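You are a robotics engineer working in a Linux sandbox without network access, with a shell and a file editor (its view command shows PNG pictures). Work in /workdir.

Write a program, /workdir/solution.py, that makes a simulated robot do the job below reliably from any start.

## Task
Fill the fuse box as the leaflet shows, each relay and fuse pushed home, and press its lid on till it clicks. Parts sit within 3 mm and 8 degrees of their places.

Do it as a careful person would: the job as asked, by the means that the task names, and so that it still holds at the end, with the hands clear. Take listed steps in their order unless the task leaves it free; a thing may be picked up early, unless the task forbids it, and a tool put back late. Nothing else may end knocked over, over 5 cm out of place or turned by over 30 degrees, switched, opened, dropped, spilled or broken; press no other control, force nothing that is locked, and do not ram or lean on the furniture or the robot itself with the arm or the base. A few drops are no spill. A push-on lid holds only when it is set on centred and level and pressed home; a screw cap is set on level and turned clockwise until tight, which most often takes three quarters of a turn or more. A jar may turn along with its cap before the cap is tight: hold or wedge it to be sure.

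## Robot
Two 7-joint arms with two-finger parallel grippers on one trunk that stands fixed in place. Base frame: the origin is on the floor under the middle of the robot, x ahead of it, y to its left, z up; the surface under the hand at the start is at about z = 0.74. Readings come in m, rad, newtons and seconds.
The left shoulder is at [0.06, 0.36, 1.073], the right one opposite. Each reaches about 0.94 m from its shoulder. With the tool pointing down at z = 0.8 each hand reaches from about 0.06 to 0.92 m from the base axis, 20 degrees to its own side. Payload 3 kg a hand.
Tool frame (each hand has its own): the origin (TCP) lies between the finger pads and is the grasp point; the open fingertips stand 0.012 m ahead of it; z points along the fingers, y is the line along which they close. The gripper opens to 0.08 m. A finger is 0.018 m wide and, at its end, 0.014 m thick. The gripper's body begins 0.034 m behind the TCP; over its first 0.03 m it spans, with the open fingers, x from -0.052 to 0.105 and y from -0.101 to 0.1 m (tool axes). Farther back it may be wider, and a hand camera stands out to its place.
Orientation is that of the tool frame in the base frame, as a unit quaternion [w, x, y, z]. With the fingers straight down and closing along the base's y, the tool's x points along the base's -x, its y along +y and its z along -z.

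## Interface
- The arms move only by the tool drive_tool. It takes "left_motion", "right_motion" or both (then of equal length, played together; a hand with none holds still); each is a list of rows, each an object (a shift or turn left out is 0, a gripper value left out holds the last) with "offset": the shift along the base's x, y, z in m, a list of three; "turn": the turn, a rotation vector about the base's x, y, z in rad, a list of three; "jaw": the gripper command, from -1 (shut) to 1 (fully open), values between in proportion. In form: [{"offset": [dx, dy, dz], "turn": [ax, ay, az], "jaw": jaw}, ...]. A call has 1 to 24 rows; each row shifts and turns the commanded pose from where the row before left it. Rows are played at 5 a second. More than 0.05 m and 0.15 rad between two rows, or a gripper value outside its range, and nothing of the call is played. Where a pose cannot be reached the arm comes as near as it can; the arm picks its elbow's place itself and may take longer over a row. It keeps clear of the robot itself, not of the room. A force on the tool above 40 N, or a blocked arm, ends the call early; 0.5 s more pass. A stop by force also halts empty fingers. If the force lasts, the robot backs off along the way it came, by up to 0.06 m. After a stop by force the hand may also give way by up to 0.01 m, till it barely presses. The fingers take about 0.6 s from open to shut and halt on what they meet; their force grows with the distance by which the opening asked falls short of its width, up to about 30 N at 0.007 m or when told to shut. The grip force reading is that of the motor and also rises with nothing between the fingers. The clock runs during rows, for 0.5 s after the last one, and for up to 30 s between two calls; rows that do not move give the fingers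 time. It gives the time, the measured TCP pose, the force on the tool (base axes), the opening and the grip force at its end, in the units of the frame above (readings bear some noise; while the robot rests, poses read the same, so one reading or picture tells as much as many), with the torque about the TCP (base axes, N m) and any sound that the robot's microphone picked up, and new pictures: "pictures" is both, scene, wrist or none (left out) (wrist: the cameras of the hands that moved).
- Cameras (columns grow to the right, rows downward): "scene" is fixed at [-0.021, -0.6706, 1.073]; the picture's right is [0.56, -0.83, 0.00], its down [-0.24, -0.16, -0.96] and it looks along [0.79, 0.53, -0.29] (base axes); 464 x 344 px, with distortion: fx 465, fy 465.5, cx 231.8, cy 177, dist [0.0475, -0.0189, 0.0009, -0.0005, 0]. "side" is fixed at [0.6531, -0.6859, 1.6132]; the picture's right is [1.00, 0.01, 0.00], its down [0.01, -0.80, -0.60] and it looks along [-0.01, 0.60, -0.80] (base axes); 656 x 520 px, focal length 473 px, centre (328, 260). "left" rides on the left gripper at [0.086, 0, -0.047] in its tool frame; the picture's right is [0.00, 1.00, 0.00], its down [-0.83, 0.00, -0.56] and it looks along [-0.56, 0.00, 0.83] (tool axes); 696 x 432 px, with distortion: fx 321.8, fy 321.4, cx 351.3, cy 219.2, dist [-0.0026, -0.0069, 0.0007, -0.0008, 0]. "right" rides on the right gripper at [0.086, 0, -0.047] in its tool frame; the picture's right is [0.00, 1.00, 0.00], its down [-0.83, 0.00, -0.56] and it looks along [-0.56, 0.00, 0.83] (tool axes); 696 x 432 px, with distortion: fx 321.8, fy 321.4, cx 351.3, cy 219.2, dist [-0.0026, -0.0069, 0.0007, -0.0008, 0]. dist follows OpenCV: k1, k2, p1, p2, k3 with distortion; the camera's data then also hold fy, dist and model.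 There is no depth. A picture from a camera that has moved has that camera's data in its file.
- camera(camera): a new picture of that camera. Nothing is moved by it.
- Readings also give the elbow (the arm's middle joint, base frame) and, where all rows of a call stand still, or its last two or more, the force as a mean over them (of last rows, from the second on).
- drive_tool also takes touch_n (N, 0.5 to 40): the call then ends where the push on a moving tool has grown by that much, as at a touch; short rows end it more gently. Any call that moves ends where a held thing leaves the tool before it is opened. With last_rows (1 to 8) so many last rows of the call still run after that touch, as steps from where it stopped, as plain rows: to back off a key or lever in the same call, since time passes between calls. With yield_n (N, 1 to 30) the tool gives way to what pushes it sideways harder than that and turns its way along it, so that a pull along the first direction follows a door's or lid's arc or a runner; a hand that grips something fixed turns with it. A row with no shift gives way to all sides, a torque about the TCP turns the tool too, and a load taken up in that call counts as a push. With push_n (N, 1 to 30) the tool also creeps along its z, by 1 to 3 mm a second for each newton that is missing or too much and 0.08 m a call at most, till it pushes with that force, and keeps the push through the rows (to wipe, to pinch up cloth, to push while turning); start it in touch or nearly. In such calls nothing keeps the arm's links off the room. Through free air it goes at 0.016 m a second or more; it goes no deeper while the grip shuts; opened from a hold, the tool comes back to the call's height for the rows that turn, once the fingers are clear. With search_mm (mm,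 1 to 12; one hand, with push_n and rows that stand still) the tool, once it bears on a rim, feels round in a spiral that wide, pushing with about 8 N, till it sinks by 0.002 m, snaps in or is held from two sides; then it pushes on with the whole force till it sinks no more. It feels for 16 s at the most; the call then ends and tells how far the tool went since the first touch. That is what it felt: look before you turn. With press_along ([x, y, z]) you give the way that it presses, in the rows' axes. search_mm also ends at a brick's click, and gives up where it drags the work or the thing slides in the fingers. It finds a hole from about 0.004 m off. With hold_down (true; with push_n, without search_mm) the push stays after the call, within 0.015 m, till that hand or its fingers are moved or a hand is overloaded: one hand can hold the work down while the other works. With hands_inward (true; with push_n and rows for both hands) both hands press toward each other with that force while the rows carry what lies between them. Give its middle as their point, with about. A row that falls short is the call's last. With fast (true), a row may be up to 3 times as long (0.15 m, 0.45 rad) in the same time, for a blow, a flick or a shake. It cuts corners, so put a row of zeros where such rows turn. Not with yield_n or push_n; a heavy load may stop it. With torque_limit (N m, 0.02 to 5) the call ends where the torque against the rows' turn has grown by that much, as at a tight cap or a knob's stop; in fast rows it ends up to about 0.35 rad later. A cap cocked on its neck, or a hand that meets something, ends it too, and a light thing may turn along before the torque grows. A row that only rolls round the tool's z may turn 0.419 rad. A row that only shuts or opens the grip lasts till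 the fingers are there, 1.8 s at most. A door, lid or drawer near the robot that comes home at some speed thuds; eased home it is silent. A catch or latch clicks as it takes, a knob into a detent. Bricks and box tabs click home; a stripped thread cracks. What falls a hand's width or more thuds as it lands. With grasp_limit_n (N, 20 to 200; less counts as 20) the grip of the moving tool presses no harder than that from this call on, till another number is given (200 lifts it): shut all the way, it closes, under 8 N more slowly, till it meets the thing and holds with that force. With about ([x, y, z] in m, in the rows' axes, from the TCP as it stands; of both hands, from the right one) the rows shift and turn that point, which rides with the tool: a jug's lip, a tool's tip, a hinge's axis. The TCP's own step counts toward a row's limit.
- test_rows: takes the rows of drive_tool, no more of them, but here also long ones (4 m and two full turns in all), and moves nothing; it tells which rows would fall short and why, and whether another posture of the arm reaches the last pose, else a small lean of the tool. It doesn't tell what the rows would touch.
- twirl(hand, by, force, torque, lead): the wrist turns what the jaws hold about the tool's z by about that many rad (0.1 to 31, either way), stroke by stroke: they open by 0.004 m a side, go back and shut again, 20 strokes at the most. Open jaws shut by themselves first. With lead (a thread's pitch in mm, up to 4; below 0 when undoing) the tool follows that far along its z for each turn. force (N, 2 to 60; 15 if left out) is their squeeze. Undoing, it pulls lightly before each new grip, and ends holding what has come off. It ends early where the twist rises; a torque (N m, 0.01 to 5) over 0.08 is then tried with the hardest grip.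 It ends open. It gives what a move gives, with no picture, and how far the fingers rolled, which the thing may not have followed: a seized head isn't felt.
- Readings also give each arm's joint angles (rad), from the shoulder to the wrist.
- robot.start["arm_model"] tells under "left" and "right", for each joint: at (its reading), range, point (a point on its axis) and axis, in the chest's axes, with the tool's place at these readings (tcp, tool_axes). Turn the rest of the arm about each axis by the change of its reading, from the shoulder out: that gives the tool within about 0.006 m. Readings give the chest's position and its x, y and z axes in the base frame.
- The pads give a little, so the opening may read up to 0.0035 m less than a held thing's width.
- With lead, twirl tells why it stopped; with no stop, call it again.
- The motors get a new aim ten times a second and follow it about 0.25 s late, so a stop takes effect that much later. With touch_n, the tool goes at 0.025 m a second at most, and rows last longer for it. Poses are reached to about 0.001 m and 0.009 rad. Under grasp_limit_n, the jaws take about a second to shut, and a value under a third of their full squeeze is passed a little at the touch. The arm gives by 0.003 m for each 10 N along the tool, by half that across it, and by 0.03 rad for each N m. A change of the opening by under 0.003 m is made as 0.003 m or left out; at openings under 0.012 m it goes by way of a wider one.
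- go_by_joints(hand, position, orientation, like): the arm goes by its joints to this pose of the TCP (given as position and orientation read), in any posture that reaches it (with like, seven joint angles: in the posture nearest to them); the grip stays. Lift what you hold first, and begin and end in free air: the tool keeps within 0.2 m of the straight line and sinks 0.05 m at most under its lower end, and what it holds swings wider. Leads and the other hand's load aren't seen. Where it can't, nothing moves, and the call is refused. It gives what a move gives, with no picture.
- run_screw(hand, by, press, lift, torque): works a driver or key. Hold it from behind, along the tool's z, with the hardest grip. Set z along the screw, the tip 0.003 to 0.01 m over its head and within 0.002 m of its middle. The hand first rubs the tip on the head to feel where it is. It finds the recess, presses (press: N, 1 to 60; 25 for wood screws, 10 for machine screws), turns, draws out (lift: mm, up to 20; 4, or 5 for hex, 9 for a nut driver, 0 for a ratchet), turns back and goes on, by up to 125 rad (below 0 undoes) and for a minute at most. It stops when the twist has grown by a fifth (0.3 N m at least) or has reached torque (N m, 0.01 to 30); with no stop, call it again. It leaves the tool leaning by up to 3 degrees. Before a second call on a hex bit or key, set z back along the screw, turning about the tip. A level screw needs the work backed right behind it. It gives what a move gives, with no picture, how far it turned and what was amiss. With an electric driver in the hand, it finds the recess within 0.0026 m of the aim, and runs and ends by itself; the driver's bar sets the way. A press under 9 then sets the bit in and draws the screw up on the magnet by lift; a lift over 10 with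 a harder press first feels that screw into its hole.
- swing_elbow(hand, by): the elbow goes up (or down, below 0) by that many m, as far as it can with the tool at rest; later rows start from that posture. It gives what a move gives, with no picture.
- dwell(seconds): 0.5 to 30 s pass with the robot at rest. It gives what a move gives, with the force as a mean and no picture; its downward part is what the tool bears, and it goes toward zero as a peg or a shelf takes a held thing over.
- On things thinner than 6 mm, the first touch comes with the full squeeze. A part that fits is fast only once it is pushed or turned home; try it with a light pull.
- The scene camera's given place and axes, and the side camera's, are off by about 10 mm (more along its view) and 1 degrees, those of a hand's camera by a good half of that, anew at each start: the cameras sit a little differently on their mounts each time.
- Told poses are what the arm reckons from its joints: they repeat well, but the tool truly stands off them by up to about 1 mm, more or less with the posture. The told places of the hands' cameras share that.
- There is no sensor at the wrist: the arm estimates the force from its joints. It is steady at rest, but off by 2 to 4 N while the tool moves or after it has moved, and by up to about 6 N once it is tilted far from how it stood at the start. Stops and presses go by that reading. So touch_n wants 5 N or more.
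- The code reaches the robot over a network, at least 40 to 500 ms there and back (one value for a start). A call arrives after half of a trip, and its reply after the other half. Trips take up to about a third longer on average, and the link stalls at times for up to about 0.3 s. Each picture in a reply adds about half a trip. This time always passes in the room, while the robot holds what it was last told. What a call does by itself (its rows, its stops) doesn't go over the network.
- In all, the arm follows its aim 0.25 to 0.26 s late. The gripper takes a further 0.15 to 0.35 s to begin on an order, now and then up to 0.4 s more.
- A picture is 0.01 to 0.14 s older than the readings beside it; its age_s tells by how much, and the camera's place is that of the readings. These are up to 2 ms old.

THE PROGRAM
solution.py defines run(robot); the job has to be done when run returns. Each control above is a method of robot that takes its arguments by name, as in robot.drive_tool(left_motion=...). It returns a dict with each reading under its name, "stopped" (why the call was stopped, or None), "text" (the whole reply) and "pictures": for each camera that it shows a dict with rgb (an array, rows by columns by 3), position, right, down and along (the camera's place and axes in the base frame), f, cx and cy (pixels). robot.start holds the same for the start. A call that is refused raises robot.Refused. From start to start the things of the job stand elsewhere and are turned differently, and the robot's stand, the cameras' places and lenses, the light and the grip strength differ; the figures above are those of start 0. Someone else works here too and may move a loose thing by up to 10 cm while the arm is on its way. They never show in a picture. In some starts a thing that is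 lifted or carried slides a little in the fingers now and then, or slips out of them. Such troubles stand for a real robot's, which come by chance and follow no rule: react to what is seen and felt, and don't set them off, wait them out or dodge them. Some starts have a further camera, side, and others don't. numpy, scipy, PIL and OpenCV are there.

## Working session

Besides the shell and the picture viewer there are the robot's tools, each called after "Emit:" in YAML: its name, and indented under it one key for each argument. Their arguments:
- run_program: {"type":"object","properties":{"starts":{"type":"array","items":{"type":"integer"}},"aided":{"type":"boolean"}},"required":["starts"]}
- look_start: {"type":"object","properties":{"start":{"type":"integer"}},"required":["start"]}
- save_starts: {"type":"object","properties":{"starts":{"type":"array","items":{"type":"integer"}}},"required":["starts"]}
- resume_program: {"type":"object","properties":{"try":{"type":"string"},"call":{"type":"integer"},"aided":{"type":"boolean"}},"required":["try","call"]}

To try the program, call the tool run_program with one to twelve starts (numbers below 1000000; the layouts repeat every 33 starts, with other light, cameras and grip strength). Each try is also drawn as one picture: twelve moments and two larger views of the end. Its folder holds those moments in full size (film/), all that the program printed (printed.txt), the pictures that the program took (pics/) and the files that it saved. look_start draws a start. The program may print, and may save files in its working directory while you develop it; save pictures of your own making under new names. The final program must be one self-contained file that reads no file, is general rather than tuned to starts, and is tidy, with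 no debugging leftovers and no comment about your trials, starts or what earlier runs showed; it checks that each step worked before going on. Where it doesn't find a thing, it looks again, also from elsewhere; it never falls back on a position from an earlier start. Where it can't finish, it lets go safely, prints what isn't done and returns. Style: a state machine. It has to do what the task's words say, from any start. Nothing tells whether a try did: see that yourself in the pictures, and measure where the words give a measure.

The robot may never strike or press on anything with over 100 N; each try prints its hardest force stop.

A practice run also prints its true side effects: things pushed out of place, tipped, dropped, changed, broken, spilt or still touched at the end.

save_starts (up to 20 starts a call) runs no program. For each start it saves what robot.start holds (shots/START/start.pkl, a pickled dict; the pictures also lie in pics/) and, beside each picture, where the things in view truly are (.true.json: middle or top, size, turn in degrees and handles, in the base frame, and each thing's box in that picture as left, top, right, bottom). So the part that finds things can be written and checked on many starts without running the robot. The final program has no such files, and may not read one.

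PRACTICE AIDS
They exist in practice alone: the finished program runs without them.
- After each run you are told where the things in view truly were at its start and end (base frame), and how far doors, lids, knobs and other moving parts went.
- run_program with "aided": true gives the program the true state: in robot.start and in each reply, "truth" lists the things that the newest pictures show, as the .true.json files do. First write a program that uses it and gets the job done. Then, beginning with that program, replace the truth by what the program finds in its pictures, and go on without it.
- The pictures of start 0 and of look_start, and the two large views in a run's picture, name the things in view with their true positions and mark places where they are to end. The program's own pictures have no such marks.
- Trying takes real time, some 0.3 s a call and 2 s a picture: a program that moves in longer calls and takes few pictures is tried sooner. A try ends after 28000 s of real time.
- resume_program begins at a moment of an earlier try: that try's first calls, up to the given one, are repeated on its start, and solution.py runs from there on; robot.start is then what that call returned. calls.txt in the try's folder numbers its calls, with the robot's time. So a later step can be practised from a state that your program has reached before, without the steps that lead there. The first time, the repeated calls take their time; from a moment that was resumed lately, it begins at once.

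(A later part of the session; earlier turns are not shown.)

```bash
cd /workdir && cat src/d_fit.py src/e_find.py
```

```text
# ------------------------------------------------ fitting things to pictures

class Contour:
    """The edge points of a shape that show in one view, with their outward normals there."""

    def __init__(self, shape, colours, pose, view, screen):
        eye = pose.into(view.pose.p)
        facing = [((eye - shape.points) * normal).sum(1) > 0 for normal in (shape.first, shape.second)]
        shown = (facing[0] | facing[1]) & (shape.blocks.grown(-0.5 * MM).first_hit(eye, shape.points) > 1)
        points = pose.of(shape.points)
        pixels, normals = image_normals(view, points, shape.tangents @ pose.R.T)
        outward = view.project(pose.of(shape.points + (shape.first + shape.second) * MM)) - pixels
        normals *= np.sign((outward * normals).sum(1))[:, None]
        shown &= view.inside(pixels, 3) & (screen.first_hit(view.pose.p, points) > 0.985)
        colours = np.array(colours)
        rim = facing[0] != facing[1]
        if len(colours) > 1 and colours[0] == colours[1]:
            aside = shape.points + (shape.first + shape.second) * MM
            rim &= np.isinf(shape.blocks.first_hit(eye, aside))
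        sight = shape.points - eye
        slant = np.linalg.norm(np.cross(shape.tangents, sight), axis=1) / np.linalg.norm(sight, axis=1)
        self.view, self.scale = view, view.scale_at(pose.p)
        self.points, self.pixels, self.normals = points[shown], pixels[shown], normals[shown]
        self.rim, self.colours, self.main = rim[shown], colours[shape.owner[shown]], shape.owner[shown] == 0
        self.weights = (shape.lengths * slant * self.scale / 10)[shown] * np.where(self.main, 1, 0.6)

    def slopes(self):
        """Pixels that each point moves along its normal for each metre along x, y and z."""
        moved = self.view.project(self.points[:, None] + np.eye(3) * 0.1 * MM) - self.pixels[:, None]
        return (moved * self.normals[:, None]).sum(2) / (0.1 * MM)

    def responses(self, reach, blur):
        """Along each normal, every half pixel: how much the thing's colour ends there, and
        how much of an edge of any kind there is."""
        steps = np.arange(-reach, reach + 0.25, 0.5)
        aside = self.normals[:, None, ::-1] * vec(1, -1) * 1.2
        line = self.pixels[:, None] + self.normals[:, None] * steps[:, None]
        rgb = sum(sample(self.view.colour, line + aside * k) for k in (-1, 0, 1)) / 3
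        shades, like = shade(rgb), np.zeros(rgb.shape[:2])
        for colour in set(self.colours):
            chosen = self.colours == colour
            like[chosen] = likeness(colour, [value[chosen] for value in shades])
        gain = 2 * blur * math.sqrt(2 * math.pi)
        ending = -ndimage.gaussian_filter1d(like, 2 * blur, axis=1, order=1, mode="nearest") * gain
        change = np.linalg.norm(ndimage.gaussian_filter1d(rgb, 2 * blur, axis=1, order=1, mode="nearest"), axis=2) * gain
        return ending * self.rim[:, None], change / (change + 0.5 * shades[2] + 15)

    def merit(self, reach, blur):
        ending, change = self.responses(reach, blur)
        return (ending + change * np.where(self.rim, 0.9, 0.6)[:, None]) * self.weights[:, None]


def merit_at(table, offsets):
    """Sum of the contour points' merits for each row of offsets, in pixels."""
    last = table.shape[1] - 1
    place = np.clip(offsets * 2 + last / 2, 0, last - 1e-6)
    whole = place.astype(int)
    flat, index = table.ravel(), whole + np.arange(len(table)) * table.shape[1]
    return (flat[index] + (flat[index + 1] - flat[index]) * (place - whole)).sum(-1)


def twisted(pose, frame, twist):
    """The pose after a shift and a turn along the axes of a frame, about that frame's origin."""
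    return frame.nudged(twist) @ frame.inv() @ pose


def align(shape, colours, pose, sights, frame, spread):
    """The pose near a given one that best fits the edges in some (view, what may hide it) pairs.
    The spread tells how far it may be off along and about the frame's axes."""
    random, twist, spread = np.random.default_rng(0), np.zeros(6), np.asarray(spread, float)
    for narrowing in (1.0, 0.35, 0.12):
        contours = [Contour(shape, colours, twisted(pose, frame, twist), *sight) for sight in sights]
        contours = [contour for contour in contours if len(contour.points) > 3]
        if not contours:
            break
        slopes = np.vstack([contour.slopes() for contour in contours]) @ frame.R
        levers = frame.into(np.vstack([contour.points for contour in contours])) - twist[:3]
        jacobian = np.c_[slopes, np.cross(levers, slopes)] * spread
        blur = float(np.clip(0.3 * narrowing * np.median(np.linalg.norm(jacobian, axis=1)), 0.9, 3))
        reach = math.ceil(min(3 * narrowing * np.linalg.norm(jacobian, axis=1).max() + 3 * blur, 45))
        table = np.vstack([contour.merit(reach, blur) for contour in contours])
        so_far, mean, root = twist / np.maximum(spread, 1e-9), np.zeros(6), np.eye(6) * narrowing
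        for _ in range(9):
            trials = mean + random.standard_normal((240, 6)) @ root.T
            merit = merit_at(table, trials @ jacobian.T) - 0.25 * ((trials + so_far) ** 2).sum(1)
            best = trials[np.argsort(merit)[-30:]]
            root = np.linalg.cholesky((best - mean).T @ (best - mean) / len(best) + 1e-8 * np.eye(6))
            mean = best.mean(0)
        twist = twist + mean * spread
    return twisted(pose, frame, twist)


def agreement(shape, colours, pose, sights):
    """How well, from about 0 to 1, the pictures show the thing at a pose, and how many
    pixels of its outline that rests on."""
    total = weight = 0.0
    for sight in sights:
        contour = Contour(shape, colours, pose, *sight)
        if len(contour.points) > 3:
            ending, change = (values[:, 8:13].max(1) for values in contour.responses(5, 1.1))
            total += (np.where(contour.rim, 0.7 * ending + 0.5 * change, 0.5 * change) * contour.weights).sum()
            weight += (np.where(contour.rim, 1, 0.35) * contour.weights).sum()
    return total / max(weight, 1e-6), 10 * weight


def sweep(shape, colours, lying, place, sights, radius, yaws):
    """For each yaw, the best pose of a thing that lies level within a radius of a place."""
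    steps = np.linspace(-radius, radius, 2 * math.ceil(radius / (1.6 * MM)) + 1)
    shifts = np.array([(x, y, 0) for x in steps for y in steps if math.hypot(x, y) <= radius * 1.05])
    found = []
    for yaw in yaws:
        pose, merit, weight = flat_pose(*place, yaw) @ lying, np.zeros(len(shifts)), 1e-6
        for sight in sights:
            contour = Contour(shape, colours, pose, *sight)
            if len(contour.points) > 3:
                blur = max(contour.scale * 1.1 * MM, 1.0)
                table = contour.merit(math.ceil(contour.scale * radius * 1.3 + 2 * blur), blur)
                merit += merit_at(table, shifts @ contour.slopes().T)
                weight += (np.where(contour.rim, 1, 0.35) * contour.weights).sum()
        found.append((merit.max() / weight, pose.moved(shifts[merit.argmax()])))
    return sorted(found, key=lambda item: -item[0])


def with_hand(view, screen):
    """A view and all that may hide something in it, the hand's own fingers included."""
    return view, screen + fingers(view.opening).grown(1.5 * MM).at(view.tool)


def clearest(views, screen, point, count):
    """The few views that show a point largest and from above, but from different sides."""
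    rated = []
    for view in views:
        sight = with_hand(view, screen)
        around = point + vec(0, 0, 0, 1, 0, 0, -1, 0, 0, 0, 1, 0, 0, -1, 0).reshape(-1, 3) * 12 * MM
        shown = np.mean(view.inside(view.project(around), 4) & (view.pose.into(around)[:, 2] > 0.03)
                        & (sight[1].first_hit(view.pose.p, around) > 0.96))
        way = unit(view.pose.p - point)
        if shown > 0.5:
            rated.append([shown ** 2 * math.sqrt(max(way[2], 0.05)) / np.linalg.norm(view.pose.p - point), way, sight])
    chosen = []
    while rated and len(chosen) < count:
        rated.sort(key=lambda item: item[0])
        _, way, sight = rated.pop()
        chosen.append(sight)
        for item in rated:
            item[0] *= 0.4 + 0.6 * ramp(np.linalg.norm(item[1] - way), 0, 0.45)
    return chosen


def vote(views, screen, grid, colours):
    """For each colour, how much the views agree that the points of a grid have it."""
    points = grid.reshape(-1, 3)
    totals, weights = {colour: np.zeros(len(points)) for colour in colours}, np.full(len(points), 0.3)
    for view in views:
        pixels = view.project(points)
        seen = np.flatnonzero(view.inside(pixels) & (view.pose.into(points)[:, 2] > 0.03))
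        hit = with_hand(view, screen)[1].first_hit(view.pose.p, points[seen])
        seen, backed = seen[hit > 1], np.isfinite(hit[hit > 1])
        away = view.pose.p - points[seen]
        weight = 0.3 * away[:, 2] ** 2 / np.linalg.norm(away, axis=1) ** 4 / 3
        shades = shade(sample(view.colour, pixels[seen]))
        weights[seen] += weight
        for colour in colours:
            like = likeness(colour, shades)
            totals[colour][seen] += weight * (np.where(backed, 0.3 * like, like) if colour not in HUES else like)
    return {colour: (total / weights).reshape(grid.shape[:2]) for colour, total in totals.items()}


def level_grid(frame, xs, ys, height, step):
    x, y = np.meshgrid(np.arange(*xs, step), np.arange(*ys, step), indexing="ij")
    return frame.of(np.stack([x, y, np.full_like(x, height)], -1))


def peaks(votes, grid, size, least, count):
    """The highest few places of a vote map, smoothed to a thing's size."""
    cells = size / np.linalg.norm(grid[1, 0] - grid[0, 0])
    smooth = ndimage.gaussian_filter(votes, cells / 3.5)
    tops = (smooth == ndimage.maximum_filter(smooth, 2 * int(cells * 0.6) + 1)) & (smooth > least)
    order = np.argsort(-smooth[tops])[:count]
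    return list(grid[tops][order])


def best_placement(votes, grid, inside, outside, yaws):
    """Where on a vote map a footprint has most votes inside it and fewest round it: (score, pose)."""
    step = np.linalg.norm(grid[1, 0] - grid[0, 0])
    half = math.ceil(np.linalg.norm((inside + outside).corners()[..., :2], axis=-1).max() / step)
    cells = level_grid(Pose(), (-half, half + 1), (-half, half + 1), 0, 1) * step
    found = []
    for yaw in yaws:
        within, near = (blocks.distances(flat_pose(0, 0, 0, yaw).into(cells)).min(-1) == 0 for blocks in (inside, outside))
        template = within / within.sum() - (near & ~within) / (near & ~within).sum()
        scores = cv2.filter2D(votes.astype(np.float32), -1, template, borderType=cv2.BORDER_CONSTANT)
        best = np.unravel_index(scores.argmax(), scores.shape)
        found.append((float(scores[best]), flat_pose(*grid[best], yaw + math.atan2(*(grid[1, 0] - grid[0, 0])[1::-1]))))
    return max(found, key=lambda item: item[0])


# -------------------------------------------------------- finding the parts

@dataclass(eq=False)
class Part:
    kind: Kind
    colour: str
    pose: Pose
    score: float
    views: list = field(default_factory=list)   # pictures that show it where it lies now
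    awkward: bool = False                       # whether it has to be moved before the box fills up
    just_found: bool = False

    @property
    def middle(self):
        return self.pose.of(self.kind.middle)

    @property
    def bulk(self):
        return self.kind.bulk.at(self.pose)

    def suits(self, socket):
        return self.kind is socket.kind and self.colour == socket.colour


def housing_shade(kind, pose, sights):
    """Hue, saturation and brightness of the face of a housing that points up most."""
    axis = np.abs(pose.R[2]).argmax()
    face = np.array(list(itertools.product(np.linspace(-0.38, 0.38, 5), repeat=3)))
    face[:, axis] = 0.5 * np.sign(pose.R[2, axis])
    points = pose.of(kind.middle + np.unique(face, axis=0) * kind.size)
    return shade(np.median(np.vstack([sample(view.colour, view.project(points)) for view, _ in sights]), 0))


def colour_of(kind, pose, sights):
    hue, _, light = housing_shade(kind, pose, sights)
    if kind is SQUARE:
        return "black" if light < 95 else "grey"
    return min({s.colour for s in SOCKETS if s.kind is kind}, key=lambda c: abs(wrap(hue - HUES[c][0], 360)))


def fit_part(kind, colour, place, views, bench, screen, stances, anchor=None, level=0.0):
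    """The best explanation as one kind of part of what lies at a place, on something that is about
    level above the mat. The anchor is the point of the part that is taken to be there; the middle
    of its housing if left out."""
    sights = clearest(views, screen, place, 3)
    shape, colours = kind.shape, kind.colours(colour)
    uneven = (PLATES + HOLDERS).at(bench)
    tilted = level > 0 or uneven.distances(place).min() < 32 * MM
    spreads = [(2, 2, 2.5, 8, 8, 8), (1.5, 1.5, 1.5, 5, 5, 5)] if tilted else [(2, 2, 0.7, 0, 0, 8)]
    spreads = [(3, 3, 5, 14, 14, 10)] * (level > 0) + spreads
    best = Part(kind, colour, Pose(place), 0.0)
    for stance in stances if sights else ():
        resting = kind.resting(stance)
        if anchor is not None:
            resting = resting.moved(-resting.of(anchor) * (1, 1, 0))
        ground = vec(*place[:2], bench.p[2] + (level or 3 * MM * tilted))
        for _, pose in sweep(shape, colours, resting, ground, sights, 9 * MM, np.arange(0, 360, 15) * DEG)[:3]:
            for spread in spreads:
                pose = align(shape, colours, pose, sights, Pose(pose.of(kind.middle)), mm_and_degrees(spread))
            score = agreement(shape, colours, pose, sights)[0] - (0 if stance in kind.stances else 0.05)
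            solid = kind.bulk[:1] if level else kind.bulk
            sunk = -solid.at(pose).gaps(uneven + (MAT + BOX).at(bench)).min()
            score -= 0.05 * max(sunk / MM - 3, 0)
            if not tilted:
                pose = pose.moved(EZ * (bench.p[2] + resting.p[2] - pose.p[2]))
            if score > best.score:
                best = Part(kind, colour_of(kind, pose, sights), pose, score, [view for view, _ in sights])
    return best


def find_again(part, view, bench, screen):
    """A better fit of a part with the help of a close view, or None if it is not there any more."""
    kind, sights = part.kind, [with_hand(view, screen)]
    colours = kind.colours(part.colour)
    pose = align(kind.shape, colours, part.pose, sights, Pose(part.middle), mm_and_degrees((1.5, 1.5, 1, 3, 3, 5)))
    unmoved = (agreement(kind.shape, colours, pose, sights)[0] > 0.55
               and np.linalg.norm(pose.of(kind.middle) - part.middle) < 3 * MM)
    level = part.bulk.corners()[..., 2].min() - bench.p[2]
    for stances, least in (([stance_of(part.pose)], 0.7), (STANCES, 0.55)):
        seen = fit_part(kind, part.colour, part.middle, [view] + part.views * int(unmoved), bench, screen, stances,
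                        level=level if level > 10 * MM else 0.0)
        if seen.score > least and seen.colour == part.colour:
            return seen
    return None


def between_pads(kind, held):
    """A part's pose in the hand once the closing fingers have turned and centred it."""
    across = np.abs(held.R[1]).argmax()
    axis = np.cross(held.R[:, across] * np.sign(held.R[1, across]), EY)
    axes = rot(unit(axis) * math.asin(min(np.linalg.norm(axis), 1))) @ held.R
    middle = kind.middle - EZ * kind.contact_mm * MM / 2 * (across == 2)
    return Pose(held.of(middle) * (1, 0, 1) - axes @ middle, axes)


def fit_held(part, held, view, spread):
    """The pose in the hand that a picture shows, and how well it shows it."""
    shape, colours = part.kind.shape, part.kind.colours(part.colour)
    sights = [(view, fingers(view.opening + 1.5 * MM).at(view.tool))]
    frame = Pose((view.tool @ held).of(part.kind.middle), view.tool.R)
    pose = align(shape, colours, view.tool @ held, sights, frame, mm_and_degrees(spread))
    return view.tool.inv() @ pose, agreement(shape, colours, pose, sights)[0]


def fit_offered(part, expected, view, giver, opening):
    """The pose of a part in the other hand, from a picture that looks onto its head.
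    It is centred between that hand's fingers, so only their depth on it is in doubt."""
    shape, colours = part.kind.shape, part.kind.colours(part.colour)
    sights = [(view, (fingers(opening) + PALM).at(giver) + fingers(view.opening).at(view.tool))]
    frame = Pose(expected.of(part.kind.middle), giver.R)
    pose = align(shape, colours, expected, sights, frame, mm_and_degrees((0.4, 0.3, 2, 0.5, 0.5, 0.5)))
    log('offer score %.2f' % agreement(shape, colours, pose, sights)[0])  #dev
    return pose if agreement(shape, colours, pose, sights)[0] > 0.4 else expected


def candidates(views, bench, screen, xs, ys, wanted, any_stance, level):
    """Fits of the wanted sockets' parts to whatever has their colours in a stretch of the bench."""
    found = []
    for kind in KINDS:
        colours = sorted({"dull" if kind is SQUARE else s.colour for s in wanted if s.kind is kind})
        if not colours:
            continue
        height = kind.size.min() / 2 + 3 * MM
        grid = level_grid(bench, xs, ys, level + height, 2.5 * MM)
        votes = vote(views, screen, grid, colours + ["brass"] * (kind is SQUARE))
        if level:
            borne = np.array([screen.distances(row - EZ * height).min(1) < 8 * MM for row in grid])
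            votes = {colour: values * borne for colour, values in votes.items()}
        seeds = [(colour, place, None) for colour in colours
                 for place in peaks(votes[colour], grid, kind.size.max() * 0.8, 0.3, 3 if level else 7)]
        if kind is SQUARE:
            seeds += [("dull", place, -EZ * 6 * MM)
                      for place in peaks(votes["brass"], grid, 16 * MM, 0.12, 4 if level else 12)]
        stances = STANCES if any_stance else kind.stances
        found += [fit_part(kind, colour, place, views, bench, screen, stances, anchor, level)
                  for colour, place, anchor in seeds]
    return found


def lacking(sockets, parts):
    """The sockets that are left over when each part is given to one that it suits."""
    sockets = list(sockets)
    for part in parts:
        suited = [socket for socket in sockets if part.suits(socket)]
        if suited:
            sockets.remove(suited[0])
    return sockets


def find_parts(views, bench, screen, xs, ys, sockets, known):
    """Parts for those sockets that none of the known parts is for. What is found is masked for
    the next search, which brings out close neighbours. The last one also looks on top of things."""
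    parts = []
    for least, any_stance, levels in ((0.66, False, [0]), (0.66, True, [0]), (0.55, True, [0, 19, 35, 50, 62, 74])):
        wanted = lacking(sockets, known + parts)
        if not wanted:
            break
        taken = Blocks.join(part.bulk for part in known + parts)
        found = [part for level in levels
                 for part in candidates(views, bench, screen + taken, xs, ys, wanted, any_stance, level * MM)]
        for part in sorted(found, key=lambda part: -part.score):
            if (part.score > least and part.bulk.gaps(taken).min() > -3 * MM
                    and screen.distances(part.middle).min() > 0):
                taken += part.bulk
                if any(part.suits(socket) for socket in lacking(sockets, known + parts)):
                    parts.append(part)
    return parts


def find_leaflet(views, bench, screen):
    """The middle of the leaflet's lower edge, or None."""
    grid = level_grid(bench, (0.1, 0.42), (-0.5, 0.65), 0, 4 * MM)
    votes = vote(views, screen, grid, ("pale", "mat"))
    score, pose = best_placement(votes["pale"] - votes["mat"], grid, Blocks.from_mm((0, 16, -210, 210, -1, 1)),
                                 Blocks.from_mm((-16, 6, -250, 250, -1, 1)), np.arange(-30, 30.1, 1.5) * DEG)
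    return pose if score > 0.7 else None


def rough_lid(views, bench, screen):
    """The lid's place on the mat to about a centimetre, or None."""
    grid = level_grid(bench, (-0.35, 0.46), (-0.62, 0.62), 20 * MM, 5 * MM)
    votes = vote(views, screen, grid, ("smoke", "mat"))
    footprint = LID.blocks[:1].at(Pose(-EZ * 20 * MM))
    score, pose = best_placement(votes["smoke"] - votes["mat"], grid, footprint, footprint.grown(25 * MM),
                                 np.arange(-90, 90, 4) * DEG)
    return pose.moved(-EZ * 20 * MM) if score > 0.5 else None


def fit_lid(pose, views, screen, spreads):
    """The lid's pose near a given one, and how well the pictures show it there."""
    sights, colours = clearest(views, screen, pose.of(EZ * LID_TOP), 4), ["smoke"] * len(LID.blocks)
    for spread in spreads:
        pose = align(LID, colours, pose, sights, Pose(pose.of(EZ * LID_TOP)), mm_and_degrees(spread))
    return pose, agreement(LID, colours, pose, sights)[0]


def lid_still_at(pose, view):
    """Whether a close view shows the lid's handle where it was."""
    sights = [with_hand(view, NO_BLOCKS)]
    seen = align(HANDLE, ["dark"], pose, sights, Pose(pose.of(EZ * LID_TOP)), mm_and_degrees((3, 3, 0.3, 0, 0, 2)))
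    log('lid near', agreement(HANDLE, ["dark"], seen, sights)[0], (seen.p - pose.p) / MM, (seen.yaw - pose.yaw) / DEG)  #dev
    return agreement(HANDLE, ["dark"], seen, sights)[0] > 0.4 and np.linalg.norm(seen.p - pose.p) < 3.5 * MM


def find_lid(views, bench, screen, fallen_at=None):
    """The lid's pose, or None. Where it has fallen, it may lie askew on top of other things."""
    fits = [(None, 0.36)]
    rough = rough_lid(views, bench, screen + PLATES.at(bench))
    if rough:
        fits.append(fit_lid(rough, views, screen, ((8, 8, 1, 0, 0, 4), (3, 3, 0.3, 0, 0, 2))))
    if fallen_at:
        random = np.random.default_rng(0)
        for height in np.tile((LID_SEAT, LID_SEAT + 9 * MM, 20 * MM, 60 * MM, 75 * MM), 6):
            guess = flat_pose(*fallen_at.p[:2], bench.p[2] + height, fallen_at.yaw)
            guess = guess.nudged(random.standard_normal(6) * mm_and_degrees((10, 10, 0, 6, 6, 3)))
            fits.append(fit_lid(guess, views, screen, ((12, 12, 8, 7, 7, 5), (5, 5, 4, 3, 3, 2), (2, 2, 2, 1, 1, 1))))
    return max(fits, key=lambda fit: fit[1])[0]
```

```bash
cd /workdir && cat src/f_arms.py; sed -n 305,320p src/h_job.py
```

```text
# --------------------------------------------------------------- the arms

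SHOULDER = {hand: vec(0.06, 0.36 * SIDE[hand], 1.073) for hand in HANDS}
FULL_OPENING = 0.08
EASY_POSTURE = [-0.4, -0.35, -0.2, 2.7, -0.1, 0.8, -0.9]


def arm_state(hand, pose):
    """Distance from shoulder to wrist, and the last joint's angle, at a tool pose."""
    away = pose.into(SHOULDER[hand]) + EZ * 0.207
    stretch = math.hypot(math.hypot(away[0], away[1]) - 0.088, away[2])
    roll = wrap(SIDE[hand] * math.atan2(away[1], away[0]) + 45 * DEG) - 45 * DEG
    return stretch, roll


def in_reach(hand, pose, slack=0.0):
    stretch, roll = arm_state(hand, pose)
    return 0.28 < stretch < 0.705 - slack and -195 * DEG < roll < 103 * DEG


def lean_and_yaw(hand, pose):
    """A tool's axes as a lean from straight down and a yaw inside the wrist's range."""
    axis = np.cross(-EZ, pose.R[:, 2])
    lean = unit(axis) * math.atan2(np.linalg.norm(axis), -pose.R[2, 2])
    yaw = Pose(R=rot(-lean) @ pose.R @ pointing_down().T).yaw
    away = pose.p - SHOULDER[hand]
    middle = math.atan2(away[1], away[0]) - SIDE[hand] * 45 * DEG
    return lean, middle + wrap(yaw - middle)


def glide(hand, start, end, step=0.045, turn=0.135):
    """Poses from start (left out) to end, never turning through the wrist's stop."""
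    (lean0, yaw0), (lean1, yaw1) = lean_and_yaw(hand, start), lean_and_yaw(hand, end)
    if np.linalg.norm(rotvec_of(end.R @ start.R.T)) < 20 * DEG:
        yaw1 = yaw0 + wrap(yaw1 - yaw0)
    lean0, lean1 = rot(-EZ * yaw0) @ lean0, rot(-EZ * yaw1) @ lean1
    swing = math.hypot(np.linalg.norm(lean1 - lean0), yaw1 - yaw0) * 1.05
    count = max(1, math.ceil(max(np.linalg.norm(end.p - start.p) / step, swing / turn)))
    while True:
        poses = [Pose(start.p + (end.p - start.p) * t,
                      rot(EZ * (yaw0 + (yaw1 - yaw0) * t)) @ rot(lean0 + (lean1 - lean0) * t) @ pointing_down())
                 for t in np.arange(1, count + 1) / count]
        if all(np.linalg.norm(rotvec_of(b.R @ a.R.T)) < 0.148 for a, b in zip([start] + poses, poses)):
            return poses
        count += 1


class Interrupted(Exception):
    """A move through free air did not get to its end."""


class Arms:
    """The robot's controls, in the frame that the calibrated cameras measure in."""

    def __init__(self, robot):
        self.robot, self.reading = robot, robot.start
        self.mounting = {hand: (TOLD_MOUNT, TOLD_MOUNT, np.zeros(3)) for hand in HANDS}
        self.bias = {hand: np.zeros(3) for hand in HANDS}
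        self.ordered = {hand: self.told(hand) for hand in HANDS}
        self.clicks = 0

    def told(self, hand):
        w, x, y, z = self.reading[hand + "_orientation"]
        return Pose(self.reading[hand + "_position"], Rotation.from_quat([x, y, z, w]).as_matrix())

    def pose(self, hand):
        return self.told(hand).moved(self.bias[hand])

    def aim(self, hand):
        return self.ordered[hand].moved(self.bias[hand])

    def opening(self, hand):
        return self.reading[hand + "_gripper_width"]

    def force(self, hand):
        return np.array(self.reading[hand + "_force"], float)

    def look(self, hand):
        picture = self.robot.camera(camera=hand)["pictures"][hand]
        view = View(picture, hand, self.opening(hand)).place(*self.mounting[hand])
        self.bias[hand] = view.tool.p - self.told(hand).p
        return view

    def play(self, motions, **options):
        self.reading = self.robot.drive_tool(**{hand + "_motion": rows for hand, rows in motions.items()}, **options)
        heard = str(self.reading.get("heard", ""))
        self.clicks += "snap" in heard or "click" in heard
        return self.reading["stopped"]

    def follow(self, paths, opening=None, step=0.045, **options):
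        """Leads each hand through its list of poses. Returns why it stopped early, if it did."""
        motions = {}
        for hand, path in paths.items():
            stops = [self.aim(hand)] + path
            poses = stops[:1] + [pose for a, b in zip(stops, stops[1:]) for pose in glide(hand, a, b, step)]
            motions[hand] = [{"offset": (b.p - a.p).tolist(), "turn": rotvec_of(b.R @ a.R.T).tolist()}
                             for a, b in zip(poses, poses[1:])]
            if opening is not None:
                motions[hand][0]["jaw"] = jaw_command(opening)
        length = max(len(rows) for rows in motions.values())
        motions = {hand: rows + [{}] * (length - len(rows)) for hand, rows in motions.items()}
        stopped = None
        for first in range(0, length, 24):
            stopped = stopped or self.play({h: rows[first:first + 24] for h, rows in motions.items()}, **options)
        for hand, path in paths.items():
            if not stopped and np.linalg.norm(self.pose(hand).p - path[-1].p) > 25 * MM:
                stopped = "fell short"
            self.ordered[hand] = self.told(hand) if stopped or "push_n" in options else path[-1].moved(-self.bias[hand])
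        return stopped

    def go(self, hand, *path, **options):
        stopped = self.follow({hand: list(path)}, **options)
        if stopped:
            raise Interrupted(stopped)

    def rise(self, hand, height, **options):
        self.go(hand, self.aim(hand).moved(EZ * height), **options)

    def settle(self, hand, goal, point=EZ * TIP):
        """Goes to a pose, and makes up for the arm's error till a point in the hand is where it belongs."""
        self.go(hand, goal)
        for _ in range(3):
            miss = goal.of(point) - self.pose(hand).of(point)
            if np.linalg.norm(miss * (1, 1, 0.4)) < 0.6 * MM:
                break
            self.go(hand, self.aim(hand).moved(miss))

    def feel(self, hand, shift, force):
        """Moves slowly by a shift, unless the tool meets something. Tells whether it did."""
        return bool(self.follow({hand: [self.aim(hand).moved(shift)]}, step=3 * MM, touch_n=force))

    def feel_in(self, hand):
        """Feels round with the held part for the socket under it and pushes it in. Tells whether it snapped."""
        clicks = self.clicks
        self.play({hand: [{}] * 5}, push_n=26, search_mm=5, press_along=[0, 0, -1])
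        self.ordered[hand] = self.told(hand)
        return self.clicks > clicks

    def push_down(self, hand, travel):
        """Pushes on step by step till there is a click, or a firm resistance. Tells whether it clicked."""
        clicks = self.clicks
        for _ in range(math.ceil(travel / (2.5 * MM))):
            stopped = self.follow({hand: [self.aim(hand).moved(-EZ * 2.5 * MM)]}, step=1.3 * MM)
            if stopped or self.clicks > clicks or self.force(hand)[2] > 32:
                break
        self.follow({hand: [self.pose(hand)]})
        return self.clicks > clicks

    def pull_free(self, hand, weight=0.0):
        """Draws a held thing up in small steps, and tells whether it came. One that is stuck
        is put back, since the box would come along with it."""
        start = self.aim(hand)
        for _ in range(5):
            self.follow({hand: [self.aim(hand).moved(EZ * 3 * MM)]})
            if self.force(hand)[2] < -4.5 - weight:
                self.follow({hand: [start]})
                return False
        return True

    def joints(self, hand):
        return self.reading[hand + "_joint angles"]

    def unwind(self, hand, goal):
        """Goes to a pose by the joints, which brings the elbow back up. The way has to be free."""
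        goal = goal.moved(-self.bias[hand])
        x, y, z, w = Rotation.from_matrix(goal.R).as_quat().tolist()
        try:
            self.reading = self.robot.go_by_joints(hand=hand, position=goal.p.tolist(), orientation=[w, x, y, z],
                                                   like=EASY_POSTURE)
        except self.robot.Refused as refusal:  #dev
            say('REFUSED', refusal)  #dev
        except self.robot.Refused:
            return
        self.ordered[hand] = self.told(hand)
        log('unwind', hand, self.reading[hand + "_joint angles"], (self.told(hand).p - goal.p) / MM, self.reading['stopped'])  #dev

    def set_opening(self, hand, opening):
        self.play({hand: [{"jaw": jaw_command(opening)}]})
        return self.opening(hand)


def jaw_command(opening):
    return float(np.clip(2 * opening / FULL_OPENING - 1, -1, 1))


def aimed_at(target, axes, distance):
    """The tool pose with these axes whose camera has the target a little above its middle."""
    sight = TOLD_MOUNT.of(vec(0, -0.09, 1) * distance)
    return Pose(target - axes @ sight, axes)


def pulled_in(hand, pose):
    """The pose, brought toward the shoulder as far as the arm's reach demands."""
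    while arm_state(hand, pose)[0] > 0.695:
        pose = pose.moved(unit((SHOULDER[hand] - pose.p) * (1, 1, 0)) * 0.01)
    return pose
        if self.part in self.scene.loose:
            self.scene.loose.remove(self.part)
        self.lost_at, self.holder = vec(*place[:2], self.scene.floor + 0.01), None
        return State.SEARCH

    def approach(self):
        """Stands the hand over the part and makes sure of it with a close look."""
        scene, part = self.scene, self.part
        for _ in range(2):
            planned = self.grasp
            self.send(planned.hand, planned.pose.moved(EZ * HOVER), planned.opening)
            seen = find_again(part, self.arms.look(planned.hand), scene.bench, scene.screen() + scene.parts_but(part))
            keep('near', self, (seen or part).pose)  #dev
            if seen is None and not part.just_found:
                say('UNSEEN', NCALL[0])  #dev
                return self.lose_part(part.middle)
```

```bash
cd /workdir && cat src/g_plan.py src/c_box.py
```

```text
# ---------------------------------------------------------------- planning

class Scene:
    """What is known to stand on the bench."""

    def __init__(self, deck):
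        self.deck, self.leaflet, self.lid = deck, None, None
        self.loose, self.seated = [], {}

    @property
    def bench(self):
        return self.deck @ Pose(-EZ * DECK_HEIGHT)

    @property
    def floor(self):
        return self.deck.p[2] - DECK_HEIGHT

    def screen(self, lid=True):
        """The large things, behind which a part may be hidden."""
        blocks = (BOX + HOLDERS + CORNERS + BINS).at(self.bench)
        if self.leaflet:
            blocks += LEAFLET.at(self.leaflet)
        if self.lid and lid:
            blocks += LID.blocks.at(self.lid).grown(4 * MM)
        return Blocks.join([blocks] + [part.bulk for part in self.seated.values()])

    def in_time_seated(self, kind):
        """What will stand on the deck by the end of the leaflet's step for a kind of part."""
        return Blocks.join(socket.kind.bulk.at(self.deck @ socket.place) for socket in SOCKETS
                           if KINDS.index(socket.kind) <= KINDS.index(kind))

    def lid_on_seat(self):
        lid = self.bench.inv() @ self.lid
        return np.all(np.abs(lid.p - EZ * LID_SEAT) < 3 * MM) and abs(wrap(lid.yaw, math.pi)) < 2 * DEG

    def parts_but(self, part):
        return Blocks.join(other.bulk for other in self.loose if other is not part)

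    def obstacles(self, but=None, lid=True):
        blocks = self.screen(lid) + (MAT + PLATES + BOLTS).at(self.bench) + self.parts_but(but)
        return blocks + LEAFLET.at(self.leaflet).grown(8 * MM) if self.leaflet else blocks


@dataclass
class Grasp:
    hand: str
    pose: Pose       # of the tool
    width: float     # of the thing between the fingers
    opening: float   # of the fingers on their way in
    direct: bool     # whether the other hand can take the part over from it
    cost: float
    end: Pose = None  # of the tool, once a thing is dragged clear or the lid is on


def clearance(pose, obstacles, inner, outer=None):
    """The least gap between a hand and the obstacles; the palm is to keep a little farther off."""
    return (fingers(inner, outer) + PALM.grown(2.5 * MM)).at(pose).gaps(obstacles).min()


def reaches(hand, pose, rise=0.06, slack=0.0):
    return pose.p[1] * SIDE[hand] > -0.26 and all(in_reach(hand, pose.moved(EZ * up), slack) for up in (0, rise))


def tool_axes(closing, ahead):
    closing = unit(closing)
    ahead = unit(ahead - closing * (ahead @ closing))
    return np.array([np.cross(closing, ahead), closing, ahead]).T


def direct_poses(kind, pose):
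    """Grasps from above, by the sides of the housing's foot, with the camera over the contacts."""
    up = np.abs(pose.R[2]).argmax()
    if up == 2 or abs(pose.R[2, up]) < math.cos(12 * DEG):
        return
    top = pose.R[:, up] * np.sign(pose.R[2, up])
    axes = tool_axes(np.cross(top, pose.R[:, 2]), -top)
    deepest = min(kind.size[up] - 2.2 * MM, 21 * MM)
    for less in vec(0, 1, 2) * MM:
        place = pose.of(EZ * kind.giver_mm * MM) + top * (kind.size[up] / 2 - deepest + less + TIP)
        yield less / MM, Pose(place, axes), kind.size[1 - up], 0.0


def other_poses(kind, pose, dearest):
    """All sorts of grasps of a part, each as (cost, tool pose, width, further room it needs)."""
    size, up = kind.size, np.abs(pose.R[2]).argmax()
    top = pose.R[:, up] * np.sign(pose.R[2, up])
    for across in (axis for axis in range(3) if axis != up):
        along, middle = 3 - up - across, pose.of(kind.middle)
        width, least_bite, handicap = size[across], min(7 * MM, size[up] - 4 * MM), 0
        if across == 2:
            middle = middle - pose.R[:, 2] * kind.contact_mm * MM / 2
            width, least_bite, handicap = width + kind.contact_mm * MM, size[up] / 2 + 1.5 * MM, 4
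        deepest = min(size[up] - 2.2 * MM, 21 * MM)
        bites = np.linspace(deepest, least_bite, 1 + math.ceil(max(deepest - least_bite, 0) / (2.5 * MM)))
        for sign, pitch, skew, roll, slide in itertools.product(
                (1, -1), (0, 15, -15, -30, -42, -52), range(-44, 45, 11), (0, 12, -12), (0, 0.25, -0.25)):
            cost = handicap + abs(pitch) / 12 + abs(skew) / 5 + abs(roll) / 2.5 + abs(slide) * 10
            if skew and roll or abs(skew) > 15 and slide or cost > dearest:
                continue
            axes = rot(top * skew * DEG) @ tool_axes(sign * pose.R[:, across], -top)
            axes = axes @ rot(EY * -pitch * DEG) @ rot(EX * roll * DEG)
            sunk = TIP * math.cos(pitch * DEG) + 9 * MM * abs(math.sin(pitch * DEG))
            sunk -= width / 2 * abs(math.sin(roll * DEG))
            room = (width * (1 / math.cos(skew * DEG) - 1) + size[up] * abs(math.sin(roll * DEG))
                    + min(size[along], 19 * MM) * abs(math.tan(skew * DEG)))
            for bite in bites:
                place = middle + pose.R[:, along] * slide * size[along] + top * (size[up] / 2 - bite + sunk)
                yield cost + 4 * (deepest - bite) / deepest, Pose(place, axes), width, room


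def cheapest_grasp(poses, hands, obstacles, direct):
    """The best of the grasps that a hand reaches without touching anything else, or None."""
    best = None
    for cost, pose, width, room in sorted(poses, key=lambda item: item[0]):
        if best and cost >= best.cost:
            break
        able = [hand for hand in hands if reaches(hand, pose)]
        for margin in vec(6, 4, 2.5) * MM if able else ():
            opening = min(width + room + 2 * margin, FULL_OPENING)
            gap = clearance(pose, obstacles, width, opening)
            if gap > 1 * MM and opening > width + room + 4 * MM:
                hand = min(able, key=lambda h: arm_state(h, pose)[0])
                total = cost + (6 - margin / MM) * 0.7 + 2 * max(2 - gap / MM, 0)
                if best is None or total < best.cost:
                    best = Grasp(hand, pose, width, opening, direct, total)
                break
    return best


def inserting_axes(hand, deck):
    """The fingers close from front to back, and the camera stands on the hand's own side."""
    return pointing_down(deck.yaw - SIDE[hand] * 90 * DEG)


def givers_for(socket, deck):
    """The hands whose fellow reaches a socket."""
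    place = deck.of(socket.place.p + EZ * 22 * MM)
    return [OTHER[hand] for hand in HANDS if reaches(hand, Pose(place, inserting_axes(hand, deck)), 0.07)]


def plan_pick(part, givers, obstacles, dearest):
    """A grasp from which the part can be handed over, else one by which it can be moved, else None."""
    kind, near = part.kind, obstacles[obstacles.distances(part.middle) < 0.3]
    return (cheapest_grasp(direct_poses(kind, part.pose), givers, near, True)
            or cheapest_grasp(other_poses(kind, part.pose, dearest), HANDS, near, False))


def hand_blocks(pose, opening, load):
    return Blocks.join([fingers(opening), PALM, load]).at(pose)


def plan_route(hand, start, goal, opening, load, obstacles, deck):
    """Poses from one place in free air to another: straight if that is clear, else higher, else by the front."""
    best = (-np.inf, None)
    ends = min(hand_blocks(pose, opening, load).gaps(obstacles).min() for pose in (start, goal))
    for by_front, lift in itertools.product((False, True), (None, 0.0, 0.05, 0.12)):
        level = max(start.p[2], goal.p[2]) + (lift or 0)
        first, last = (Pose((*pose.p[:2], level), pose.R) for pose in (start, goal))
        front = vec(max(deck.p[0] - 0.12, 0.5), np.clip((start.p[1] + goal.p[1]) / 2, -0.35, 0.35), level)
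        path = [first, *([Pose(front, start.R), Pose(front, goal.R)] if by_front else []), last, goal]
        path = [goal] if lift is None else path
        path = [b for a, b in zip([start] + path, path)
                if np.linalg.norm(b.p - a.p) > 0.1 * MM or not np.allclose(a.R, b.R, atol=1e-3)] or [goal]
        poses = [pose for a, b in zip([start] + path, path) for pose in glide(hand, a, b, 0.025)]
        gap = Blocks.join(hand_blocks(pose, opening, load) for pose in poses).gaps(obstacles).min()
        gap -= max(max(arm_state(hand, pose)[0] for pose in poses) - 0.715, 0)
        if gap >= min(20 * MM, ends - 1 * MM):
            return path
        best = max(best, (gap, path), key=lambda item: item[0])
    return best[1]


def laid_on(floor, kind, pose):
    """The pose in which a part comes to rest on a level surface, on the face that is nearest to lying flat."""
    up = np.abs(pose.R[2]).argmax()
    axis = np.cross(pose.R[:, up] * np.sign(pose.R[2, up]), EZ)
    axes = rot(unit(axis) * math.asin(min(np.linalg.norm(axis), 1))) @ pose.R
    level = Pose(pose.of(kind.middle) - axes @ kind.middle, axes)
    return level.moved(EZ * (floor - kind.bulk.at(level).corners()[..., 2].min()))


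def plan_put_down(hand, tool, part, held, opening, givers, scene):
    """A tool pose that lays a held part on a free spot from which a giver can take it directly.
    A part that is held upright is leant over, so that it tips onto its side."""
    kind, obstacles = part.kind, scene.obstacles(part)
    standing = obstacles[obstacles.corners()[..., 2].max(1) > scene.floor + 1 * MM]
    axes = laid_on(0, kind, tool @ held).R
    grip = Pose(R=pointing_down(0, -55 * DEG) if abs(axes[2, 2]) > 0.5 else axes @ held.R.T)
    lowest = min(kind.bulk.at(grip @ held).corners()[..., 2].min(),
                 hand_blocks(grip, opening, NO_BLOCKS).corners()[..., 2].min() - 1 * MM)
    options, yaw = [], lean_and_yaw(hand, tool)[1]
    for x, y, turn in itertools.product(np.arange(-0.27, -0.13, 0.025), np.arange(-0.3, 0.31, 0.03), range(0, 360, 20)):
        pose = flat_pose(scene.deck.p[0] + x, y, scene.floor - lowest, turn * DEG) @ grip
        if reaches(hand, pose):
            cost = np.linalg.norm(pose.p - tool.p) + 0.04 * abs(lean_and_yaw(hand, pose)[1] - yaw) + 1.5 * abs(x + 0.2)
            options.append((cost + (not well_placed(hand, pose)), pose))
    options = [pose for _, pose in sorted(options, key=lambda item: item[0])]
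    for room, pose in itertools.product((30 * MM, 15 * MM, 5 * MM), options):
        laid = laid_on(scene.floor, kind, pose @ held)
        if standing.distances(laid.of(kind.middle)).min() < room + 20 * MM:
            continue
        picks = [pick for _, pick, _, _ in direct_poses(kind, laid)][:1]
        if (all(any(reaches(giver, pick) and well_placed(giver, pick) for giver in givers)
                and clearance(pick, standing, 0.045) > room / 3 for pick in picks)
                and clearance(pose, standing, opening) > room / 3):
            return pose
    return max(options, key=lambda pose: clearance(pose, standing, opening))


def well_placed(hand, pose):
    """Whether the wrist is well away from its stops and from the trunk."""
    stretch, roll = arm_state(hand, pose)
    return 0.3 < stretch < 0.68 and -165 * DEG < roll < 70 * DEG and pose.of(-EZ * 0.2)[0] > 0.28


def plan_handover(giver, kind, held, deck):
    """Poses of the giver and the taker, and the part's pose in the taker's hand; None if they would touch."""
    taker, side = OTHER[giver], SIDE[giver]
    place = vec(max(deck.p[0] - 0.16, 0.46), 0.05 * side, deck.p[2] + 0.09)
    offer = Pose(place, rot(-EX * side * 45 * DEG) @ pointing_down(-side * 90 * DEG))
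    width = 2 * np.abs(held.R[1]) @ kind.bulk.halves[0]
    giving = (fingers(width) + PALM).at(offer)
    options = []
    for higher, choice in itertools.product((0, 1.5, 3, 4.5), kind.equals(held)):
        grip = Pose(EZ * (kind.taker_mm + higher) * MM, tool_axes(EX, -EZ))
        take = offer @ choice @ grip
        gap = (fingers(kind.size[0], kind.size[0] + 8 * MM) + PALM).at(take).gaps(giving).min()
        if gap > 0.5 * MM and well_placed(taker, take) and take.R[2, 2] < -0.4:
            cost = higher + 2 * abs(choice.R[1, 0]) + abs(arm_state(taker, take)[1] + 30 * DEG)
            options.append((cost, (offer, take, grip.inv())))
    return min(options, key=lambda item: item[0])[1] if options else None


def presses(spot, obstacles):
    """Ways to rest the shut fingertips, or one tip of the open hand, on a spot; the plainest first."""
    choices = itertools.product((0, 1, -1), range(-54, 37, 9), (0, 10, -10, 20, -20), range(0, 360, 10))
    for cost, finger, pitch, roll, yaw in sorted((3 * abs(c[0]) + abs(c[1]) / 12 + abs(c[2]) / 5, *c) for c in choices):
        axes, opening = pointing_down(yaw * DEG, pitch * DEG) @ rot(EX * roll * DEG), FULL_OPENING * abs(finger)
        aside = finger * (opening / 2 + 7 * MM) + np.sign(roll) * (7 if finger else 14) * MM
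        pose = Pose(spot - axes @ vec(9 * MM * np.sign(pitch), aside, TIP), axes)
        able = [hand for hand in HANDS if reaches(hand, pose, slack=0.005)]
        if able and clearance(pose, obstacles, opening) > 1.5 * MM:
            yield from (Grasp(hand, pose, 0, opening, False, 20 + cost) for hand in able)


def plan_drag(blocks, moves, obstacles, eased):
    """How a fingertip, pressed on a thing, draws it to where it can be grasped; or None.
    The moves are (spot, shift, turn), the best first; eased tells whether a motion is of use."""
    standing, ways = obstacles[obstacles.halves.max(1) < MAT.halves.max()], {}
    now = min(blocks.gaps(standing).min(), 2 * MM)
    for rub, (spot, shift, turn) in itertools.product((1 * MM, 5 * MM), moves):
        steps = [flat_pose(*spot + shift * t, turn * t) @ Pose(-spot) for t in np.linspace(1, 0, 8, endpoint=False)]
        if any(blocks.at(step).gaps(standing).min() < now - rub for step in steps) or not eased(steps[0]):
            continue
        if tuple(spot) not in ways:
            ways[tuple(spot)] = list(itertools.islice(presses(spot, obstacles), 150))
        for way in ways[tuple(spot)]:
            flat = way.opening == 0 and way.pose.R[2, 2] < -0.98
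            if (flat or not turn) and all(reaches(way.hand, step @ way.pose, slack=0.005) and
                                          clearance(step @ way.pose, obstacles, way.opening) > 1.5 * MM for step in steps):
                return replace(way, end=steps[0] @ way.pose)
    return None


def plan_part_drag(part, obstacles, floor):
    kind, near = part.kind, obstacles[obstacles.distances(part.middle) < 0.5]
    roomy = near.grown(vec(3, 3, 0) * MM)
    up = np.abs(part.pose.R[2]).argmax()
    spot = part.middle + part.pose.R[:, up] * np.sign(part.pose.R[2, up]) * kind.size[up] / 2
    moves = [(spot, rot(EZ * heading * DEG)[:, 0] * far, turn * DEG) for far, turn, heading in itertools.product(
        (0.02, 0.04, 0.065, 0.095, 0.13, 0.18), (0, 40, -40), range(0, 360, 15)) if heading % 30 == 0 or not turn]

    def eased(motion):
        return plan_pick(replace(part, pose=laid_on(floor, kind, motion @ part.pose)), HANDS, roomy, dearest=5)

    def way_home(move):
        return min(np.linalg.norm(spot + move[1] - SHOULDER[hand]) for hand in HANDS)

    onward = sorted((move for move in moves if not move[2] and np.linalg.norm(move[1]) < 0.1), key=way_home)
    return plan_drag(part.bulk, moves, near, eased) or plan_drag(part.bulk, onward, near, lambda motion: True)


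def plan_lid_grasp(lid, scene):
    """A grasp of the lid's handle, which ends at the tool pose that seats the lid on the box; or None."""
    obstacles = scene.obstacles(lid=False)
    choices = itertools.product(range(0, 360, 90), range(-36, 25, 4))
    for turn, pitch in sorted(choices, key=lambda c: abs(c[1]) + 40 * (c[0] % 180 == 0)):
        sunk = TIP * math.cos(pitch * DEG) + 9 * MM * abs(math.sin(pitch * DEG))
        grip = Pose(EZ * (LID_TOP + 3 * MM + sunk), pointing_down(turn * DEG, pitch * DEG))
        width = 2 * np.abs(grip.R[:, 1]) @ LID.blocks.halves[1]
        take, opening = lid @ grip, min(width + 20 * MM, FULL_OPENING)
        for hand, half_turn in itertools.product(HANDS, (0, math.pi)):
            give = scene.bench @ flat_pose(0, 0, LID_SEAT, half_turn) @ grip
            if (reaches(hand, take, 0.1, 0.015) and reaches(hand, give, 0.07, 0.015)
                    and clearance(take, obstacles + LID.blocks[:1].at(lid), width, opening) > 2 * MM
                    and clearance(give, obstacles, width, opening) > 5 * MM):
                return Grasp(hand, take, width, opening, True, 0, give)
    return None


def plan_lid_drag(scene, eased):
    """A drag of the lid, from near its edge and straight away from its middle, to a pose that eased accepts."""
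    lid, moves = scene.lid, []
    for far, heading in itertools.product(np.arange(0.03, 0.17, 0.01), range(0, 360, 15)):
        way = rot(EZ * heading * DEG)[:, 0]
        inset = np.min((LID.blocks.halves[0, :2] - 22 * MM) / np.maximum(np.abs(way[:2]), 1e-6))
        moves.append((lid.of(way * inset + EZ * LID_TOP), lid.R @ way * far, 0))
    return plan_drag(LID.blocks.at(lid), moves, scene.obstacles(lid=False), lambda motion: eased(motion @ lid))


# ------------------------------------------- finding the box and the mounts

def outline_points(sockets, count=6):
    """Points on the printed socket outlines, and the lines' directions there."""
    points, tangents = [], []
    for socket in sockets:
        half = vec(*socket.kind.outline, 0) * MM / 2
        for across, along in ((EX, EY), (EY, EX)):
            for side, t in itertools.product((-1, 1), np.linspace(-0.8, 0.8, count)):
                points.append(socket.place.p + half * (side * across + t * along))
                tangents.append(along)
    return np.array(points), np.array(tangents)


def rough_box(view, around, span):
    """Best match of the socket outlines near a place: (score, camera pose over the deck).
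    The camera may sit well off its told place along its view, so that is searched too."""
    half = np.array([70, 120])
    template = np.zeros(2 * half, np.float32)
    marks = np.round(outline_points(SOCKETS, 60)[0][:, :2] / MM).astype(int) + half
    template[marks[:, 0], marks[:, 1]] = 1
    template = cv2.GaussianBlur(template, (0, 0), 1.2)
    template -= cv2.GaussianBlur(template, (0, 0), 4)
    extent = half + np.round(vec(*span) / MM).astype(int)
    grid = np.stack(np.meshgrid(*(np.arange(-e, e) for e in extent), 0, indexing="ij"), -1)[:, :, 0] * MM

    def match(slide, yaw):
        frame, camera = flat_pose(*around, yaw), view.pose @ Pose(EZ * slide)
        pixels = view.project(frame.of(grid), camera)
        lines = cv2.morphologyEx(np.log(sample(view.grey, pixels) + 20), cv2.MORPH_TOPHAT, np.ones((5, 5)))
        lines = (np.minimum(lines, 0.5) * view.inside(pixels)).astype(np.float32)
        scores = cv2.matchTemplate(lines, template, cv2.TM_CCORR) / np.sum(template ** 2)
        row, column = np.unravel_index(scores.argmax(), scores.shape)
        return float(scores[row, column]), slide, yaw, frame @ Pose(grid[row + half[0], column + half[1]])

    def best_of(slides, yaws):
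        return max((match(slide, yaw) for slide in slides for yaw in yaws), key=lambda m: m[0])

    _, slide, yaw, _ = best_of(np.arange(-24, 37, 12) * MM, vec(-3, 0, 3) * DEG)
    _, slide, yaw, _ = best_of(slide + vec(-8, -4, 0, 4, 8) * MM, [yaw])
    score, slide, yaw, deck = best_of([slide], yaw + vec(-2, -1, 0, 1, 2) * DEG)
    return score, deck.inv() @ view.pose @ Pose(EZ * slide), deck


def find_lines(view, points, tangents, reach, pose=None):
    """Nearest bright line to each point: its pixel, the normal, and whether it showed."""
    pixels, normals = image_normals(view, points, tangents, pose)
    steps = np.arange(-reach - 2, reach + 2.01, 0.5)
    profile = sample(view.grey, pixels[:, None] + normals[:, None] * steps[None, :, None])
    response = -ndimage.gaussian_filter1d(profile, 1.6, axis=1, order=2)[:, 3:-3]
    offsets, height = peak_offsets(response, steps[3:-3])
    return pixels + normals * offsets[:, None], normals, view.inside(pixels, reach + 3) & (height > 0.8)


def camera_over_deck(view, guess):
    """The camera's pose in the deck's frame from the outlines alone, or None."""
    pose = guess
    plain = [socket for socket in SOCKETS if socket.kind is not CARTRIDGE]
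    for sockets, reach in ((plain, 6), (plain, 4), (plain, 2), (SOCKETS, 1.5)):
        points, tangents = outline_points(sockets)
        found, normals, seen = find_lines(view, points, tangents, reach, pose)
        if seen.sum() < 100:
            return None

        def misses(twist):
            return ((view.project(points[seen], pose.nudged(twist)) - found[seen]) * normals[seen]).sum(1)

        fit = least_squares(misses, np.zeros(6), loss="cauchy", f_scale=reach / 6, x_scale=[MM] * 3 + [0.005] * 3)
        pose = pose.nudged(fit.x)
    return pose if np.mean(np.abs(fit.fun) < 0.4) > 0.6 else None


def pad_edges(opening):
    """Edges of the finger pads that face the camera, and the way to their dark side."""
    points, tangents, inward = [], [], []
    for side in (-1, 1):
        for z in np.linspace(-4, 6, 6):
            points.append(vec(9, side * (opening / MM / 2 + 9.3), z) * MM)
            tangents.append(EZ)
            inward.append(-side * EY)
        for y in np.linspace(2, 8, 6):
            points.append(vec(9, side * (opening / MM / 2 + y), 9.6) * MM)
            tangents.append(EY)
            inward.append(-EZ)
    return np.array(points), np.array(tangents), np.array(inward)


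def find_pad_edges(view, mount):
    points, tangents, inward = pad_edges(view.opening)
    pixels, normals = image_normals(view, points, tangents, mount)
    normals *= np.sign(((pixels - view.project(points + inward * MM, mount)) * normals).sum(1))[:, None]
    steps = np.arange(-10, 10.01, 0.5)
    profile = sample(view.grey, pixels[:, None] + normals[:, None] * steps[None, :, None])
    offsets, height = peak_offsets(ndimage.gaussian_filter1d(profile, 2, axis=1, order=1), steps)
    seen = (height > 3) & view.inside(pixels)
    return points[seen], (pixels + normals * offsets[:, None])[seen], normals[seen]


def solve_mount(sightings, deck):
    """What agrees best with several (view, camera over deck) pairs and with the places of the
    fingers in those views: the camera's mount as told and as it is, and the deck's pose."""
    guess = np.r_[np.zeros(7), deck.p, deck.yaw]
    pads = []

    def unpack(x):
        return TOLD_MOUNT @ Pose(EZ * x[6]), TOLD_MOUNT.nudged(x[:6]), flat_pose(*x[7:])

    def misses(x):
        told_mount, mount, deck = unpack(x)
        out = [x[:3] / 0.02, x[3:6] / 0.03, x[6:7] / 0.005]
        for view, camera in sightings:
            seen = view.told @ told_mount.inv() @ mount @ camera.inv()
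            out += [(seen.p - deck.p) / (0.25 * MM), rotvec_of(seen.R @ deck.R.T) / (0.1 * DEG)]
        for view, points, found, normals in pads:
            out.append(((view.project(points, mount) - found) * normals).sum(1) / 1.5)
        return np.concatenate(out)

    guess = least_squares(misses, guess, x_scale=MM, loss="soft_l1").x
    for _ in range(2):
        pads = [(view, *find_pad_edges(view, unpack(guess)[1])) for view, _ in sightings]
        guess = least_squares(misses, guess, x_scale=MM, loss="soft_l1").x
    return unpack(guess)
```

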